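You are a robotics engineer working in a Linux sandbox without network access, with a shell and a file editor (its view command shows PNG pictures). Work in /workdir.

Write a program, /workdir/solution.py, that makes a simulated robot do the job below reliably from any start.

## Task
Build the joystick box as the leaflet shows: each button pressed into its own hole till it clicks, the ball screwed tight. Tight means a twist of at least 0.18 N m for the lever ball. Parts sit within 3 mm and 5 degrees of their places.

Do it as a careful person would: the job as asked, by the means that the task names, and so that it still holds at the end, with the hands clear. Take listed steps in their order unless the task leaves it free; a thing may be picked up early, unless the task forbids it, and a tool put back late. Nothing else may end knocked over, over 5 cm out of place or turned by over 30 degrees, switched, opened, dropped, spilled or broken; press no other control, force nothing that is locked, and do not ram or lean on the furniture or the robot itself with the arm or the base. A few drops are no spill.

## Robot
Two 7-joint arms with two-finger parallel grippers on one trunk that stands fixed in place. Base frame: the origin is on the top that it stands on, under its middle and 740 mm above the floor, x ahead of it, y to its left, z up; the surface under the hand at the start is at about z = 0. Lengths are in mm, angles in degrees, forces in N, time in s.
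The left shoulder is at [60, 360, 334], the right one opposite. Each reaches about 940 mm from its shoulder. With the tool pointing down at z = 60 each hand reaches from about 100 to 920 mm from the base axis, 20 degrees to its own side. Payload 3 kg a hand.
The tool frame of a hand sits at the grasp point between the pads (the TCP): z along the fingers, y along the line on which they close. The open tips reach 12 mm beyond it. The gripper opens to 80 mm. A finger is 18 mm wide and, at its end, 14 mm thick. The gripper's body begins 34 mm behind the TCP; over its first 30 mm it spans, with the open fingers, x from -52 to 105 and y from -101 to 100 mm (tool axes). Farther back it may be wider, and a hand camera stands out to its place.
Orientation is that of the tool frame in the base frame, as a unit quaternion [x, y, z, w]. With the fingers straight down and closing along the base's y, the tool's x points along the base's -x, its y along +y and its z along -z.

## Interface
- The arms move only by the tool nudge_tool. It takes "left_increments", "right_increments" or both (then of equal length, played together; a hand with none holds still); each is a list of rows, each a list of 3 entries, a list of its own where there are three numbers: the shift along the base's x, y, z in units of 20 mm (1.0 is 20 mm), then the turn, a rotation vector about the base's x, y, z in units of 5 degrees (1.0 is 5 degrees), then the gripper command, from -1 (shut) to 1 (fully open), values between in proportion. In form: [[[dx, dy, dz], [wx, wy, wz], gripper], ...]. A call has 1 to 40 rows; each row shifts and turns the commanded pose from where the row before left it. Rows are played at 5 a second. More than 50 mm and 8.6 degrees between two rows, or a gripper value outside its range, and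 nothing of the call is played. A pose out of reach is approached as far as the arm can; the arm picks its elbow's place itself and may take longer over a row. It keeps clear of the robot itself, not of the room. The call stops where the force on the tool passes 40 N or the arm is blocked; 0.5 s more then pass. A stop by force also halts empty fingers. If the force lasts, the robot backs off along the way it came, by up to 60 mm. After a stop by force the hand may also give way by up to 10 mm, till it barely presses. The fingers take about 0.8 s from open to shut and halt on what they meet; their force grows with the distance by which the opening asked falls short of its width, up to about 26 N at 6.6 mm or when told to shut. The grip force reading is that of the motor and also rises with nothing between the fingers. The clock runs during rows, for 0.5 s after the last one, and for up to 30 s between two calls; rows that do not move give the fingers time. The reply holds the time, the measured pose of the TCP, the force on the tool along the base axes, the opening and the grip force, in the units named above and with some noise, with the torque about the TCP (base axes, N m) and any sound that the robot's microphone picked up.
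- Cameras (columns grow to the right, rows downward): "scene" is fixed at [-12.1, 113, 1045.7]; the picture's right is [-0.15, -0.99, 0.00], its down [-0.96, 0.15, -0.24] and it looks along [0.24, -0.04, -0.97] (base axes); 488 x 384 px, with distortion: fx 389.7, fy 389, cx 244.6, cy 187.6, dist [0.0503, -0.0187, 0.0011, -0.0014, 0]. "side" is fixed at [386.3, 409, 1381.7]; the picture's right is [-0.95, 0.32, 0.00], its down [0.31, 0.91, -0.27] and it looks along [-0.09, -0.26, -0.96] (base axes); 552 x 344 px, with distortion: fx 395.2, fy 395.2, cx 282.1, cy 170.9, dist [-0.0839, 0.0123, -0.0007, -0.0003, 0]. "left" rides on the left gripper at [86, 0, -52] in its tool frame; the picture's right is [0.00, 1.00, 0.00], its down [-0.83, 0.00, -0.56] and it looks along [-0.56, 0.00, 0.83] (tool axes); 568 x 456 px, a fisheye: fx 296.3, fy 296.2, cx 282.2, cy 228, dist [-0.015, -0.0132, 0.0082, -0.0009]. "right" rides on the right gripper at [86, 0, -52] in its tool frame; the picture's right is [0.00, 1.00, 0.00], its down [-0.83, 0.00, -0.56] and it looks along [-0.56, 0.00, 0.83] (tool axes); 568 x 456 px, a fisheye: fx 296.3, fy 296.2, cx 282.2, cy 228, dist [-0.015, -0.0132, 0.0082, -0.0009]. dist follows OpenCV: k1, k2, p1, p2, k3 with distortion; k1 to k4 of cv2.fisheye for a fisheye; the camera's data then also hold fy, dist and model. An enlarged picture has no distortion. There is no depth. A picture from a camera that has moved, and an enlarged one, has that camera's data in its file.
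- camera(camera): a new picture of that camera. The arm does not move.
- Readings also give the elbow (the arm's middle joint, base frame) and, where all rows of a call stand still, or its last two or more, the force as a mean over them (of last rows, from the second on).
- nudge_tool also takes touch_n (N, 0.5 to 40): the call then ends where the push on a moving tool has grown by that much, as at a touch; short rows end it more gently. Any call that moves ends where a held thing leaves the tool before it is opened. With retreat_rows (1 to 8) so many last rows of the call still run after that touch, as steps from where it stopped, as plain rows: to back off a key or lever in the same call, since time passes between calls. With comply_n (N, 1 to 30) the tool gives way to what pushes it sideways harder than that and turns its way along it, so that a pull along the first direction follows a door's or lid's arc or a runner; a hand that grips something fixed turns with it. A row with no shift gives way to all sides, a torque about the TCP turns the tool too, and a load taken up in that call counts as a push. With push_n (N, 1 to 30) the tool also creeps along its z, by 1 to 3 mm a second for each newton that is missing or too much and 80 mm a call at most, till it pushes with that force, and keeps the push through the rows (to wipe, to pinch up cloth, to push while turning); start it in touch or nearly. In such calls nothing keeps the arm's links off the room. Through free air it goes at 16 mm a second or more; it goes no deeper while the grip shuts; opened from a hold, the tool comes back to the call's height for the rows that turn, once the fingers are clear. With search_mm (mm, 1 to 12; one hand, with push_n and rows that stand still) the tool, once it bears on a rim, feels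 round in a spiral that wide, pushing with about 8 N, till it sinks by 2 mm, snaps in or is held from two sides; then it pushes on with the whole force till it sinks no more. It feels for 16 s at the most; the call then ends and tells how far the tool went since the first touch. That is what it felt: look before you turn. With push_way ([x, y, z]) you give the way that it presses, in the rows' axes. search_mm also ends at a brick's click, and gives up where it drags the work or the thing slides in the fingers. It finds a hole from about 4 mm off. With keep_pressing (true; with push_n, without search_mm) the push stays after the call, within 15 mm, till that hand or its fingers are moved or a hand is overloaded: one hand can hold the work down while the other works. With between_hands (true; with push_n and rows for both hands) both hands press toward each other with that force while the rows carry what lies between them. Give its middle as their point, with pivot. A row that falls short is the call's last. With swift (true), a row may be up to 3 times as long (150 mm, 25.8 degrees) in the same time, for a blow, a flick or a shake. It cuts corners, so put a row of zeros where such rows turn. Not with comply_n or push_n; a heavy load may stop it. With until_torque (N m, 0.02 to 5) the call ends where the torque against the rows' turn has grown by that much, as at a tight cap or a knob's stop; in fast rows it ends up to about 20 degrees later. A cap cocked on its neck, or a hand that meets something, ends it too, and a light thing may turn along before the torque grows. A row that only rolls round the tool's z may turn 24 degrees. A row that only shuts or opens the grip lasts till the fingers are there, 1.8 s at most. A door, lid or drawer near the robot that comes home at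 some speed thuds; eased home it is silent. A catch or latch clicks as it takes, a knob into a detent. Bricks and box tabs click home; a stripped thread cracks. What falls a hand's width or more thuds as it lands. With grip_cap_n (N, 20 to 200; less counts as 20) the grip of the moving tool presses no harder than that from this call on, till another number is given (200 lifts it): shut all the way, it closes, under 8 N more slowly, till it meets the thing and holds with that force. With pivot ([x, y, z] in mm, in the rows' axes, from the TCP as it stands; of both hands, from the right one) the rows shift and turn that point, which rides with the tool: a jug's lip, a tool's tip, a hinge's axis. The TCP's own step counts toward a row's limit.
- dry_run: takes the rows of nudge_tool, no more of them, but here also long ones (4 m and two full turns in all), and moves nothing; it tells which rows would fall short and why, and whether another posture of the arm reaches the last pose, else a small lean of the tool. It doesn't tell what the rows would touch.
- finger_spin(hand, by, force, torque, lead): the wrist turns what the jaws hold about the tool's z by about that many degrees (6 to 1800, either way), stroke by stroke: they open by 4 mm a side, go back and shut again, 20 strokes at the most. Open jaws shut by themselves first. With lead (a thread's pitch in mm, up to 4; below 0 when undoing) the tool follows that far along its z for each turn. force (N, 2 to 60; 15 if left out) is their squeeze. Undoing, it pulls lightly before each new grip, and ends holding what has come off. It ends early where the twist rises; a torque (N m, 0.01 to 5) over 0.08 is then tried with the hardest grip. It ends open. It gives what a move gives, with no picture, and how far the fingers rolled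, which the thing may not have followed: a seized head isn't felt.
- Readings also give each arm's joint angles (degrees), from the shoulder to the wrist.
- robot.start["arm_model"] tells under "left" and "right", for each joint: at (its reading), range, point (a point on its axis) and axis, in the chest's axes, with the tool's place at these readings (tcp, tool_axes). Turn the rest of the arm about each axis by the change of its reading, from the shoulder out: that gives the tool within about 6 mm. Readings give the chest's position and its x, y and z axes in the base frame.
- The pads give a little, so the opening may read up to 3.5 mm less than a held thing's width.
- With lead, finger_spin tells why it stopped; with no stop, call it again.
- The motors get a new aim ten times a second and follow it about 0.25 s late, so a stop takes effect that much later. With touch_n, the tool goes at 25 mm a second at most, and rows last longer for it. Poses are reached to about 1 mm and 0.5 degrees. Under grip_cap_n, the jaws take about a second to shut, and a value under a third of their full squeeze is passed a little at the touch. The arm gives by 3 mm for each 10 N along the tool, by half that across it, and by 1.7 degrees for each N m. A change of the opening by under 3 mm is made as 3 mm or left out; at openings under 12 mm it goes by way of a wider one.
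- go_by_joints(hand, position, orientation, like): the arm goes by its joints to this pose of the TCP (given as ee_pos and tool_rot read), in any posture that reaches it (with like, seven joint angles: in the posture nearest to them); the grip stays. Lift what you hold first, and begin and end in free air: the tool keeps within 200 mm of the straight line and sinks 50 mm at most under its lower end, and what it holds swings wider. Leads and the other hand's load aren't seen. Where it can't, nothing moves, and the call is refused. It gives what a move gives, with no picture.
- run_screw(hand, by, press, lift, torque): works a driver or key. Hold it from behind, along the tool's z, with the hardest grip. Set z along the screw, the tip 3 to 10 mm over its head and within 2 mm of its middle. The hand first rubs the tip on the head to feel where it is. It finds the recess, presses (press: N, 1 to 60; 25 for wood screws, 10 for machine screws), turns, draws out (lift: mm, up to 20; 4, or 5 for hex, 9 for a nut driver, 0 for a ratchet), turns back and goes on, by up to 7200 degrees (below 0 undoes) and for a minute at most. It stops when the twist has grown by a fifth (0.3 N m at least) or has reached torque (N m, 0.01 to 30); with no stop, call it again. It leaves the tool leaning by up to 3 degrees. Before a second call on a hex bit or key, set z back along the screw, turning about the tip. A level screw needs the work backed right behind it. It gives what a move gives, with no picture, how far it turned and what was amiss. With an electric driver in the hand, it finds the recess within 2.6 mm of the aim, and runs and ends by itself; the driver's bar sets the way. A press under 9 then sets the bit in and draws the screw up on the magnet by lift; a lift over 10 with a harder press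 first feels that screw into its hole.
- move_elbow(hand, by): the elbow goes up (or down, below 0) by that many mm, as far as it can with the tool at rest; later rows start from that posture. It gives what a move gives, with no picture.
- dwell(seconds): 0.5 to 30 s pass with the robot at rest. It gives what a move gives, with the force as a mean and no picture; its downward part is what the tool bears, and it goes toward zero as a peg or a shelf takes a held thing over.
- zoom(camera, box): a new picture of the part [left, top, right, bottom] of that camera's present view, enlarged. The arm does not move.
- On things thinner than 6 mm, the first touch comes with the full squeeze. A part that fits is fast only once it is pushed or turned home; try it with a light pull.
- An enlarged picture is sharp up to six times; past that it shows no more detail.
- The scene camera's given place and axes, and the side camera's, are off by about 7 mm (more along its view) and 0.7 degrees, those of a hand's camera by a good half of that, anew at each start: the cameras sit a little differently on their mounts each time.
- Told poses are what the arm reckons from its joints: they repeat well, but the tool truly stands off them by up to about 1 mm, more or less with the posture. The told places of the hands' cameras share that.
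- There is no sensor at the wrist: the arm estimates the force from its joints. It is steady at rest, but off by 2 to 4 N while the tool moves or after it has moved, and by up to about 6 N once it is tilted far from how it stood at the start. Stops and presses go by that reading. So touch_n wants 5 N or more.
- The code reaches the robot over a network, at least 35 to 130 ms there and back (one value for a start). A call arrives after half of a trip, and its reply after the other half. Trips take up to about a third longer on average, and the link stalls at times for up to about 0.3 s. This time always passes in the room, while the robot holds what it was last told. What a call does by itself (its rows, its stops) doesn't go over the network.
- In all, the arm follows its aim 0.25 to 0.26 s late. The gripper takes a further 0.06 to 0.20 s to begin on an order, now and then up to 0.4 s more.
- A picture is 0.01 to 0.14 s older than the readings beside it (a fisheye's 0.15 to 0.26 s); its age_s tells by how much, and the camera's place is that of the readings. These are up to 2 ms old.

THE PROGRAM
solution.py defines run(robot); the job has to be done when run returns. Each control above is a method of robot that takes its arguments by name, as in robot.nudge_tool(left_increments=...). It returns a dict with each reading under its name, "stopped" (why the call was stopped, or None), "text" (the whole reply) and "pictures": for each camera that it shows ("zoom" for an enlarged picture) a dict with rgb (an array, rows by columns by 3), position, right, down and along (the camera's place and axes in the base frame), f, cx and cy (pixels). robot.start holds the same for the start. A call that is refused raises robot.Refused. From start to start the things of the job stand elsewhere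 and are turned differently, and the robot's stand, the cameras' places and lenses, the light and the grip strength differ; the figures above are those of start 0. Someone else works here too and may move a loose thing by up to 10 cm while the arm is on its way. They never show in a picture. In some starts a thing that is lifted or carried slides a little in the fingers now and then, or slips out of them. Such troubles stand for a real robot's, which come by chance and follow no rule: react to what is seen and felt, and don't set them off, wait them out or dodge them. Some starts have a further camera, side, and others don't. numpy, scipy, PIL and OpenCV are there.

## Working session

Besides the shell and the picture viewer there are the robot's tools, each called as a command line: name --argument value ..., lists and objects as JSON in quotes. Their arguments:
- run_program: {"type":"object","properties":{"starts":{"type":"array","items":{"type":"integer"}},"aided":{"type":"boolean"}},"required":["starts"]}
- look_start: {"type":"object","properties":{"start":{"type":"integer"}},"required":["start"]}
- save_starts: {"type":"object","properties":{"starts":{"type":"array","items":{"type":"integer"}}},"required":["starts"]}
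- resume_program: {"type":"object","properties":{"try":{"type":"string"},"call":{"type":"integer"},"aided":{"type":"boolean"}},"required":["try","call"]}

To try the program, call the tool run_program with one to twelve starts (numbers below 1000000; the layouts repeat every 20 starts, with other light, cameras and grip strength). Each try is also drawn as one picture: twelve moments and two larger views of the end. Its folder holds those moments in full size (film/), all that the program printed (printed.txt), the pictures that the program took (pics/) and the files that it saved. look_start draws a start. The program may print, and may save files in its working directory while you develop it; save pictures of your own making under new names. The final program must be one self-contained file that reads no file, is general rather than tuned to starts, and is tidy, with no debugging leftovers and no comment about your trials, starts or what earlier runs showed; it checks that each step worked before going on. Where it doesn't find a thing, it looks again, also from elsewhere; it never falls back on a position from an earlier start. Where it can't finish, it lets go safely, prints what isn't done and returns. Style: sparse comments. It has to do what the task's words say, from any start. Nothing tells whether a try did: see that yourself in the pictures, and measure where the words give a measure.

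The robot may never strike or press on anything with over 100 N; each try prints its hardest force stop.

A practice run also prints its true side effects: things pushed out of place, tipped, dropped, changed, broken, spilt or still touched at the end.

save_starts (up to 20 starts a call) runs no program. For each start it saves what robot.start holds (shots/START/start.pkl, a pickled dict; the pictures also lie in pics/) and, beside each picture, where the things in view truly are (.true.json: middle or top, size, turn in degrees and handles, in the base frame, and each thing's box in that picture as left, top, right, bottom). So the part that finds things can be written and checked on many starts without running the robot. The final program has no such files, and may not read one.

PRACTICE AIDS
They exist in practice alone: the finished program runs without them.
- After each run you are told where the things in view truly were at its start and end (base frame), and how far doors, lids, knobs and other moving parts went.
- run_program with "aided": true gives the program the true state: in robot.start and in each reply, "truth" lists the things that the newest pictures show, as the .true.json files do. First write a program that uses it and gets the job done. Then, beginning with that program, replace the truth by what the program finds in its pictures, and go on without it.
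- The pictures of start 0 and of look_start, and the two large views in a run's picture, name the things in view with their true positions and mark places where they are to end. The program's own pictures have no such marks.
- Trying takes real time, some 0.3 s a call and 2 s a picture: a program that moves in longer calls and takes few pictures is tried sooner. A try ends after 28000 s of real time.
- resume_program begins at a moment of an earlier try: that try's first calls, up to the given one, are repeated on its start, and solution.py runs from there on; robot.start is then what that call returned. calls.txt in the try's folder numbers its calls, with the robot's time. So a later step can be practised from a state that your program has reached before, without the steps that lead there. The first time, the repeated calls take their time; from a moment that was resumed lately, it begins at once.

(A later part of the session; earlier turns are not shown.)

View /workdir/my/m1.png

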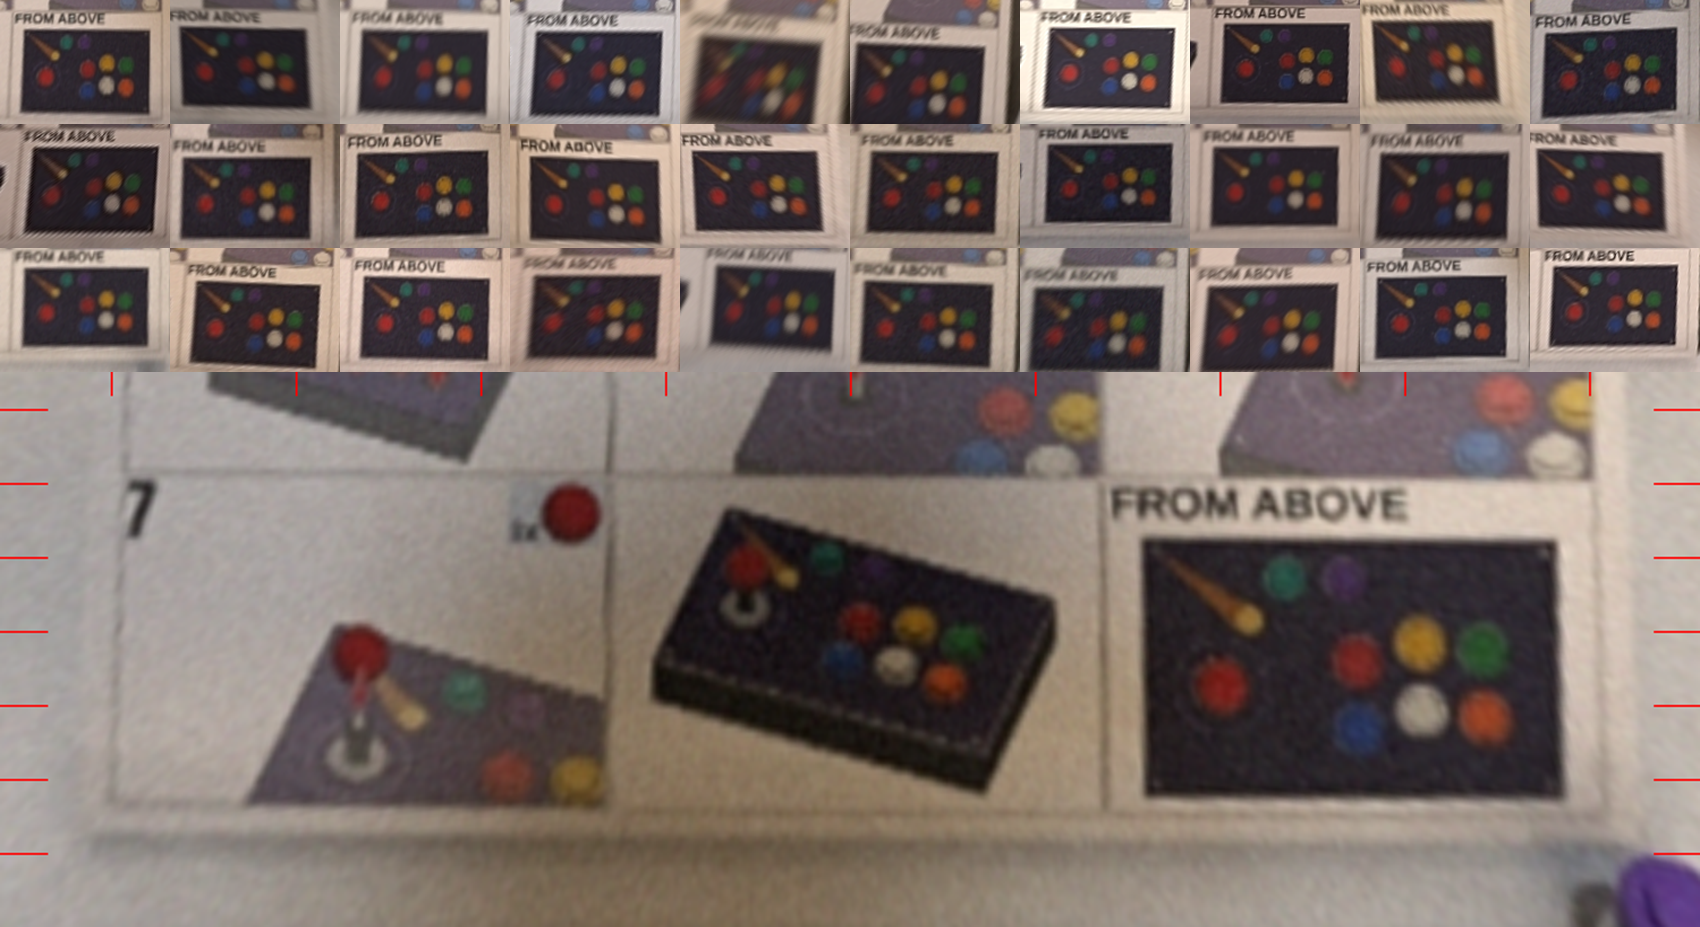

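```bash
cd /workdir; ls; ls my runs; cat my/base.py; cat my/geo.py
```

```text
my
pics
runs
shots
solution.py
start0
my:
alltruth.txt
base.py
casefit.pkl
casefit.py
geo.py
hands.png
m1.png
m2.png
meas.py
mont.py
scenes0.png
scenes1.png
showdry.py
truth.py

runs:
002_start5
003_start0
004_start0
005_start0
006_start0
007_start0
008_start0
009_start0
010_start0
011_start0
012_start0
import numpy as np, cv2, pickle
from scipy.spatial.transform import Rotation as Rot
DOWN = Rot.from_quat([0,1,0,0])
def ori(yaw=0, pitch=0):
    return Rot.from_euler('z',yaw,degrees=True)*Rot.from_euler('y',pitch,degrees=True)*DOWN
class A:
    def __init__(s,robot):
        s.r=robot; s.st=robot.start; s.g={'left':1,'right':1}; s.n=0; s.c={h:s.pose(h) for h in s.g}
    def pose(s,h): return np.array(s.st[h+'_ee_pos'],float), Rot.from_quat(s.st[h+'_tool_rot'])
    def go(s,h,p=None,R=None,g=None,step=40,hold=0,**kw):
        p0,R0=s.c[h]
        p=p0 if p is None else np.array(p,float); R=R0 if R is None else R
        if g is not None: s.g[h]=g
        d=p-p0; w=(R*R0.inv()).as_rotvec(degrees=True)
        n=int(max(1,np.ceil(np.linalg.norm(d)/step),np.ceil(np.linalg.norm(w)/8)))
        rows=[[list(d/n/20),list(w/n/5),s.g[h]]]*n+[[[0,0,0],[0,0,0],s.g[h]]]*hold
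        while rows:
            s.st=s.r.nudge_tool(**{h+'_increments':rows[:40]},**kw); rows=rows[40:]
            if s.st['stopped']: print('STOP',s.st['stopped'][:90]); break
        q,Q=s.pose(h); s.c[h]=(q,R) if s.st['stopped'] else (p,R)
        print(h,'at',q,'err',np.round(q-p,1),round(np.degrees((Q*R.inv()).magnitude()),1),'F',s.st[h+'_force'],'w',s.st[h+'_grip_width'],'t',s.st['clock'])
        if not s.st['stopped'] and np.linalg.norm(q-p)>1.5 and not kw and hold!=1:
            print('   REBASE'); s.c[h]=(q,R); return s.go(h,p,R,hold=1)
        return s.st
    def save(s,rep,name):
        pickle.dump(rep,open(name+'.pkl','wb'))

H={'teal':(58,44),'purple':(58,4),'red':(4,-4),'yellow':(16,-46),'green':(12,-88),'blue':(-40,-4),'white':(-28,-46),'orange':(-32,-88)}
def T(st,n):
    for t in st['truth']:
        if n in t['name'] : return t
def tr(a,n,cam='scene'):
    r=a.r.camera(camera=cam)
    for m in n.split():
        t=T(r,m); print('   TRUE',m,t and (t['centre'],t['yaw'],t['tilt'],t['foot_top_z']))
def txt(r,h):
    print('   ',[l.replace(h+'_','') for l in r['text'].split('\n') if not l.startswith(('left_' if h=='right' else 'right_','chest',h+'_joint',h+'_elbow',h+'_ee',h+'_tool',h+'_force','clock'))])
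def gw(w): return w/40-1
def shot(a,h,name,box=[214,250,354,390]):
    r=a.r.zoom(camera=h,box=box); r['pose']=a.pose(h); a.save(r,name)

def dry(a,h,poses):
    p0,R0=a.c[h]; rows=[]
    for p,R in poses:
        p=np.array(p,float); rows.append([list((p-p0)/20),list((R*R0.inv()).as_rotvec(degrees=True)/5),a.g[h]]); p0,R0=p,R
    return a.r.dry_run(**{h+'_increments':rows})
import numpy as np, cv2, pickle
from scipy.spatial.transform import Rotation as Rot
from scipy.optimize import least_squares
from scipy.ndimage import map_coordinates
def camR(p): 
    M=np.array([p['right'],p['down'],p['along']]).T
    u,s,v=np.linalg.svd(M); return u@v
def proj(p,X,R=None,t=None):
    R=camR(p) if R is None else R; t=p['position'] if t is None else t
    q=(np.asarray(X)-t)@R
    if p.get('model')=='fisheye':
        r=np.hypot(q[...,0],q[...,1])+1e-9; th=np.arctan2(r,q[...,2]); k=p['dist']
        d=th*(1+k[0]*th**2+k[1]*th**4+k[2]*th**6+k[3]*th**8)
        x,y=q[...,0]*d/r,q[...,1]*d/r
    else: x,y=q[...,0]/q[...,2],q[...,1]/q[...,2]
    return np.stack([p['f']*x+p['cx'],p.get('fy',p['f'])*y+p['cy']],-1)
def rect(p,z,x0,x1,y0,y1,s,R=None,t=None):
    xs=np.arange(x1,x0,-s); ys=np.arange(y1,y0,-s)
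    X,Y=np.meshgrid(xs,ys,indexing='ij')
    uv=proj(p,np.stack([X,Y,np.full_like(X,z)],-1),R,t).astype(np.float32)
    return cv2.remap(p['rgb'],uv[...,0],uv[...,1],cv2.INTER_CUBIC)
def edges(img,uv,n,rng,pol=None):
    s=np.arange(-rng,rng+.01,.25)
    P=uv[:,None]+n[:,None]*s[None,:,None]
    v=np.stack([map_coordinates(img[...,c],[P[...,1],P[...,0]],order=1,mode='nearest') for c in range(3)],-1)
    g=np.linalg.norm(np.gradient(v,axis=1),axis=-1)*4
    from scipy.ndimage import gaussian_filter1d
    g=gaussian_filter1d(g,2,axis=1)
    k=g.argmax(1); ok=(k>0)&(k<len(s)-1)&(uv[:,0]>3)&(uv[:,1]>3)&(uv[:,0]<img.shape[1]-4)&(uv[:,1]<img.shape[0]-4)
    return uv+n*s[k][:,None], g.max(1), ok
```

```bash
cd /workdir; cat my/casefit.py; cat my/truth.py; cat my/mont.py; cat my/meas.py; head -50 my/alltruth.txt
```

```text
import sys; sys.path.insert(0,'my')
from geo import *; from mont import pic, mont
d='runs/004_start0/'
names=['teal','purple','red','yellow','green','blue','white','orange','disc','ring']
G=np.array([[59,45,12],[59,4,12],[4.4,-4,15],[16.6,-46.5,15],[12,-89,15],[-40.6,-4,15],[-28.3,-46.5,15],[-32.2,-89,15],[31.6,69.5,9],[-12.7,89,31.]])
mode=sys.argv[1]
views=[(h,pic(d+f'c{h}{k}z.pkl')) for h in 'lr' for k in range(9)]
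Rm=np.array([[0,1,0],[-.8267,0,-.5626],[-.5626,0,.8267]]).T
def cam(h,p,x):
    o=x[:6] if h=='l' else x[6:12]
    R0=camR(p)
    t0=p['position'] if mode=='cam' else p['rep']['pose'][0]+R0@Rm.T@np.array([86,0,-52.])
    return R0@Rot.from_rotvec(o[3:]/100).as_matrix(), t0+R0@o[:3]
def case(h,x):
    o=x[12:16] if h=='l' else x[16:20]
    return Rot.from_euler('z',o[3]/100).as_matrix(), o[:3]+[385,135,59]
ang=np.linspace(0,2*np.pi,40,endpoint=False)
def model(g):
    P=[];T=[]
    for cx,cy,r in g.reshape(-1,3):
        P.append(np.c_[cx+r*np.cos(ang),cy+r*np.sin(ang),0*ang]);T.append(np.c_[-np.sin(ang),np.cos(ang),0*ang])
    P=P[:9];T=T[:9]
    s=np.linspace(-.95,.95,40)
    for sg in (1,-1):
        P.append(np.c_[sg*85+0*s,140*s,0*s]);T.append(np.tile([0,1,0],(40,1)))
        P.append(np.c_[85*s,sg*140+0*s,0*s]);T.append(np.tile([1,0,0],(40,1)))
    return np.vstack(P),np.vstack(T)
x=np.r_[np.zeros(20),G.ravel()]; x[0]=-4
for rng in (12,12,8,6,4,3,2,2):
    obs=[]
    P,T=model(x[20:])
    for h,p in views:
        R,t=cam(h,p,x); Rc,tc=case(h,x)
        uv=proj(p,P@Rc.T+tc,R,t); tg=proj(p,(P+T*.1)@Rc.T+tc,R,t)-uv
        n=np.c_[tg[:,1],-tg[:,0]]; n/=np.linalg.norm(n,axis=1)[:,None]
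        e,g,ok=edges(np.sqrt(p['rgb'].astype(float)),uv,n,rng)
        obs.append((e,n,ok&(g>.25)))
    def res(x,sep=False):
        P,T=model(x[20:]); out=[]
        for (h,p),(e,n,ok) in zip(views,obs):
            R,t=cam(h,p,x); Rc,tc=case(h,x)
            out.append((((proj(p,P@Rc.T+tc,R,t)-e)*n).sum(1))[ok])
        if sep: return out
        return np.r_[np.concatenate(out),(x[20:]-G.ravel())*.01]
    x=least_squares(res,x,loss='cauchy',f_scale=rng/4).x
print('cams',np.round(x[:12],2)); print('case',np.round(x[12:20],2))
for n,g in zip(names,x[20:].reshape(-1,3)): print(n,np.round(g,2))
print([round(float(np.median(np.abs(r))),2) for r in res(x,True)])
pickle.dump(x,open('my/casefit.pkl','wb'))
import json,glob
def truth(i):
    d={}
    for f in glob.glob(f'/workdir/shots/{i}/pics/*.true.json'):
        for t in json.load(open(f))['things']: d[t['name']]=t
    return d
import sys
from PIL import Image
def mont(files,out,cols=3,rot=0,size=568):
    ims=[(Image.open(f).convert('RGB') if isinstance(f,str) else Image.fromarray(f)) for f in files]
    ims=[i.rotate(rot) for i in ims]
    sc=[i.resize((size,int(i.height*size/i.width)),Image.LANCZOS) for i in ims]
    h=max(i.height for i in sc)
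    W=Image.new('RGB',(cols*size,h*((len(sc)+cols-1)//cols)))
    for k,i in enumerate(sc): W.paste(i,((k%cols)*size,(k//cols)*h))
    W.save(out)
if __name__=='__main__':
    mont(sys.argv[5:],sys.argv[1],int(sys.argv[2]),int(sys.argv[3]),int(sys.argv[4]))
import pickle
def pic(f):
    r=pickle.load(open(f,'rb')); p=list(r['pictures'].values())[0]; p['rep']=r; return p
import sys; sys.path.insert(0,'my')
from geo import *; from mont import pic, mont
x=pickle.load(open('my/casefit.pkl','rb'))
Rm=np.array([[0,1,0],[-.8267,0,-.5626],[-.5626,0,.8267]]).T
def cam(h,p):
    o=x[:6] if h=='l' else x[6:12]
    R0=camR(p)
    t0=p['position']+(np.array([-1.07,1.23,.8]) if h=='l' else np.array([-.58,0,.18]))
    return R0@Rot.from_rotvec(o[3:]/100).as_matrix(), t0+R0@o[:3]
def draw(p,h,c,axis,prof,S=2):
    R,t=cam(h,p); im=cv2.resize(p['rgb'],None,fx=S,fy=S,interpolation=cv2.INTER_CUBIC)
    im=np.clip(im*1.6,0,255).astype(np.uint8)
    axis=np.array(axis,float); axis/=np.linalg.norm(axis)
    u=np.cross(axis,[.3,.5,.1]); u/=np.linalg.norm(u); v=np.cross(axis,u)
    a=np.linspace(0,2*np.pi,60)
    for z,r in prof:
        uv=proj(p,np.array(c)+axis*z+r*(np.cos(a)[:,None]*u+np.sin(a)[:,None]*v),R,t)
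        for q in uv: cv2.circle(im,(int(round((q[0]+.5)*S-.5)),int(round((q[1]+.5)*S-.5))),1,(255,255,0),-1)
    return im
if __name__=='__main__':
  d='runs/003_start0/'
  a=draw(pic(d+'r4z.pkl'),'r',[430,-226,9],[0,0,1],[(0,14.6),(21,17),(27,17),(27,12.5),(30,12.5)])
  ax=np.array([np.sin(np.radians(83))*np.cos(np.radians(-86)),np.sin(np.radians(83))*np.sin(np.radians(-86)),np.cos(np.radians(83))])
  b=draw(pic(d+'r3z.pkl'),'r',np.array([317,-281,13.4])-15*ax,ax,[(0,11.6),(21,14),(27,14),(27,9.5),(30,9.5)])
  c=draw(pic('runs/004_start0/shaftz.pkl'),'r',[385-12,135+88,59],[0,0,1],[(0,4.5),(0,10),(0,31),(30,4.5),(41,3)])
  e=draw(pic(d+'l3z.pkl'),'l',[325,361,21],[0,0,1],[(0,19),(2,19),(2,7.5),(4,6)])
  mont([a[150:850,250:950],b[200:900,250:950],c,e[400:900,600:1100]],'my/m1.png',2,180,750)
--- 0
   dust washer [325.0, 361.0, 22.0] [38.0, 38.0, 2.0] 90.0 0 [21.0, 23.0] 
   grey project board [375.0, 135.0, 5.0] [800.0, 300.0, 9.0] -90.0 0 [0.0, 9.0] 
   joystick box leaflet [650.0, 135.0, 133.0] [420.0, 193.0, 265.0] -90.0 0 [0.0, 265.0] 
   joystick case [385.0, 135.0, 55.0] [280.0, 170.0, 91.0] -90.0 0 [9.0, 100.0] 
   large blue arcade button [430.0, -226.0, 24.0] [34.0, 34.0, 30.0] -93.0 0 [9.0, 39.0] 
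   large green arcade button [262.0, -32.0, 24.0] [34.0, 34.0, 30.0] 108.0 0 [9.0, 39.0] 
   large orange arcade button [487.0, -134.0, 24.0] [34.0, 34.0, 30.0] -144.0 0 [9.0, 39.0] 
   large red arcade button [227.0, -95.0, 24.0] [34.0, 34.0, 30.0] -146.0 0 [9.0, 39.0] 
   large white arcade button [113.0, -128.0, 15.0] [34.0, 34.0, 30.0] 81.0 0 [0.0, 30.0] 
   large yellow arcade button [409.0, -63.0, 24.0] [34.0, 34.0, 30.0] -78.0 0 [9.0, 39.0] 
   lever ball [348.0, 472.0, 26.0] [35.0, 35.0, 33.0] 154.0 0 [9.0, 42.0] 
   peg rest [325.0, 395.0, 17.0] [110.0, 40.0, 16.0] -90.0 0 [9.0, 25.0] 
   shaft sleeve [448.0, 341.0, 25.0] [14.0, 14.0, 32.0] 175.0 0 [9.0, 41.0] 
   small purple arcade button [524.0, -57.0, 24.0] [28.0, 28.0, 30.0] -83.0 0 [9.0, 39.0] 
   small teal arcade button [317.0, -281.0, 13.0] [28.0, 28.0, 30.0] 169.0 83 [-7.0, 34.0] 
--- 1
   dust washer [325.0, 311.0, 22.0] [38.0, 38.0, 2.0] 90.0 0 [21.0, 23.0] 
   grey project board [375.0, 85.0, 5.0] [800.0, 300.0, 9.0] -90.0 0 [0.0, 9.0] 
   joystick box leaflet [648.0, 115.0, 133.0] [420.0, 193.0, 265.0] -91.0 0 [0.0, 265.0] 
   joystick case [385.0, 85.0, 55.0] [280.0, 170.0, 91.0] -90.0 0 [9.0, 100.0] 
   large blue arcade button [433.0, -342.0, 16.0] [34.0, 34.0, 30.0] -168.0 83 [-9.0, 42.0] 
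   large green arcade button [177.0, 11.0, 15.0] [34.0, 34.0, 30.0] 27.0 0 [0.0, 30.0] 
   large orange arcade button [257.0, -345.0, 16.0] [34.0, 34.0, 30.0] -166.0 82 [-9.0, 42.0] 
   large red arcade button [210.0, -262.0, 15.0] [34.0, 34.0, 30.0] 150.0 0 [0.0, 30.0] 
   large white arcade button [227.0, -206.0, 24.0] [34.0, 34.0, 30.0] 78.0 0 [9.0, 39.0] 
   large yellow arcade button [440.0, -162.0, 24.0] [34.0, 34.0, 30.0] -165.0 0 [9.0, 39.0] 
   lever ball [363.0, 412.0, 26.0] [35.0, 35.0, 33.0] -70.0 0 [9.0, 42.0] 
   peg rest [325.0, 345.0, 17.0] [110.0, 40.0, 16.0] -90.0 0 [9.0, 25.0] 
   shaft sleeve [516.0, 91.0, 25.0] [14.0, 14.0, 32.0] 170.0 0 [9.0, 41.0] 
   small purple arcade button [512.0, 16.0, 24.0] [28.0, 28.0, 30.0] -107.0 0 [9.0, 39.0] 
   small teal arcade button [314.0, -171.0, 24.0] [28.0, 28.0, 30.0] 160.0 0 [9.0, 39.0] 
--- 2
   dust washer [325.0, 311.0, 22.0] [38.0, 38.0, 2.0] 90.0 0 [21.0, 23.0] 
   joystick box leaflet [647.0, 78.0, 133.0] [420.0, 193.0, 265.0] -90.0 0 [0.0, 265.0] 
   large blue arcade button [383.0, -243.0, 24.0] [34.0, 34.0, 30.0] -16.0 0 [9.0, 39.0] 
   large green arcade button [183.0, 151.0, 15.0] [34.0, 34.0, 30.0] -155.0 0 [0.0, 30.0] 
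   large orange arcade button [331.0, -392.0, 15.0] [34.0, 34.0, 30.0] -38.0 0 [0.0, 30.0] 
   large red arcade button [138.0, -215.0, 15.0] [34.0, 34.0, 30.0] 88.0 0 [0.0, 30.0] 
   large white arcade button [229.0, -127.0, 24.0] [34.0, 34.0, 30.0] 19.0 0 [9.0, 39.0] 
   large yellow arcade button [484.0, -222.0, 24.0] [34.0, 34.0, 30.0] 144.0 0 [9.0, 39.0] 
   lever ball [370.0, 455.0, 26.0] [35.0, 35.0, 33.0] 135.0 0 [9.0, 42.0] 
   peg rest [325.0, 345.0, 17.0] [110.0, 40.0, 16.0] -90.0 0 [9.0, 25.0] 
   shaft sleeve [492.0, 142.0, 25.0] [14.0, 14.0, 32.0] -13.0 0 [9.0, 41.0] 
   small purple arcade button [508.0, -119.0, 24.0] [28.0, 28.0, 30.0] -158.0 0 [9.0, 39.0] 
   small teal arcade button [349.0, -100.0, 24.0] [28.0, 28.0, 30.0] -21.0 0 [9.0, 39.0] 
--- 3
   dust washer [325.0, 311.0, 22.0] [38.0, 38.0, 2.0] 90.0 0 [21.0, 23.0] 
   grey project board [375.0, 85.0, 5.0] [800.0, 300.0, 9.0] -90.0 0 [0.0, 9.0] 
   joystick box leaflet [650.0, 85.0, 133.0] [420.0, 193.0, 265.0] -90.0 0 [0.0, 265.0] 
```

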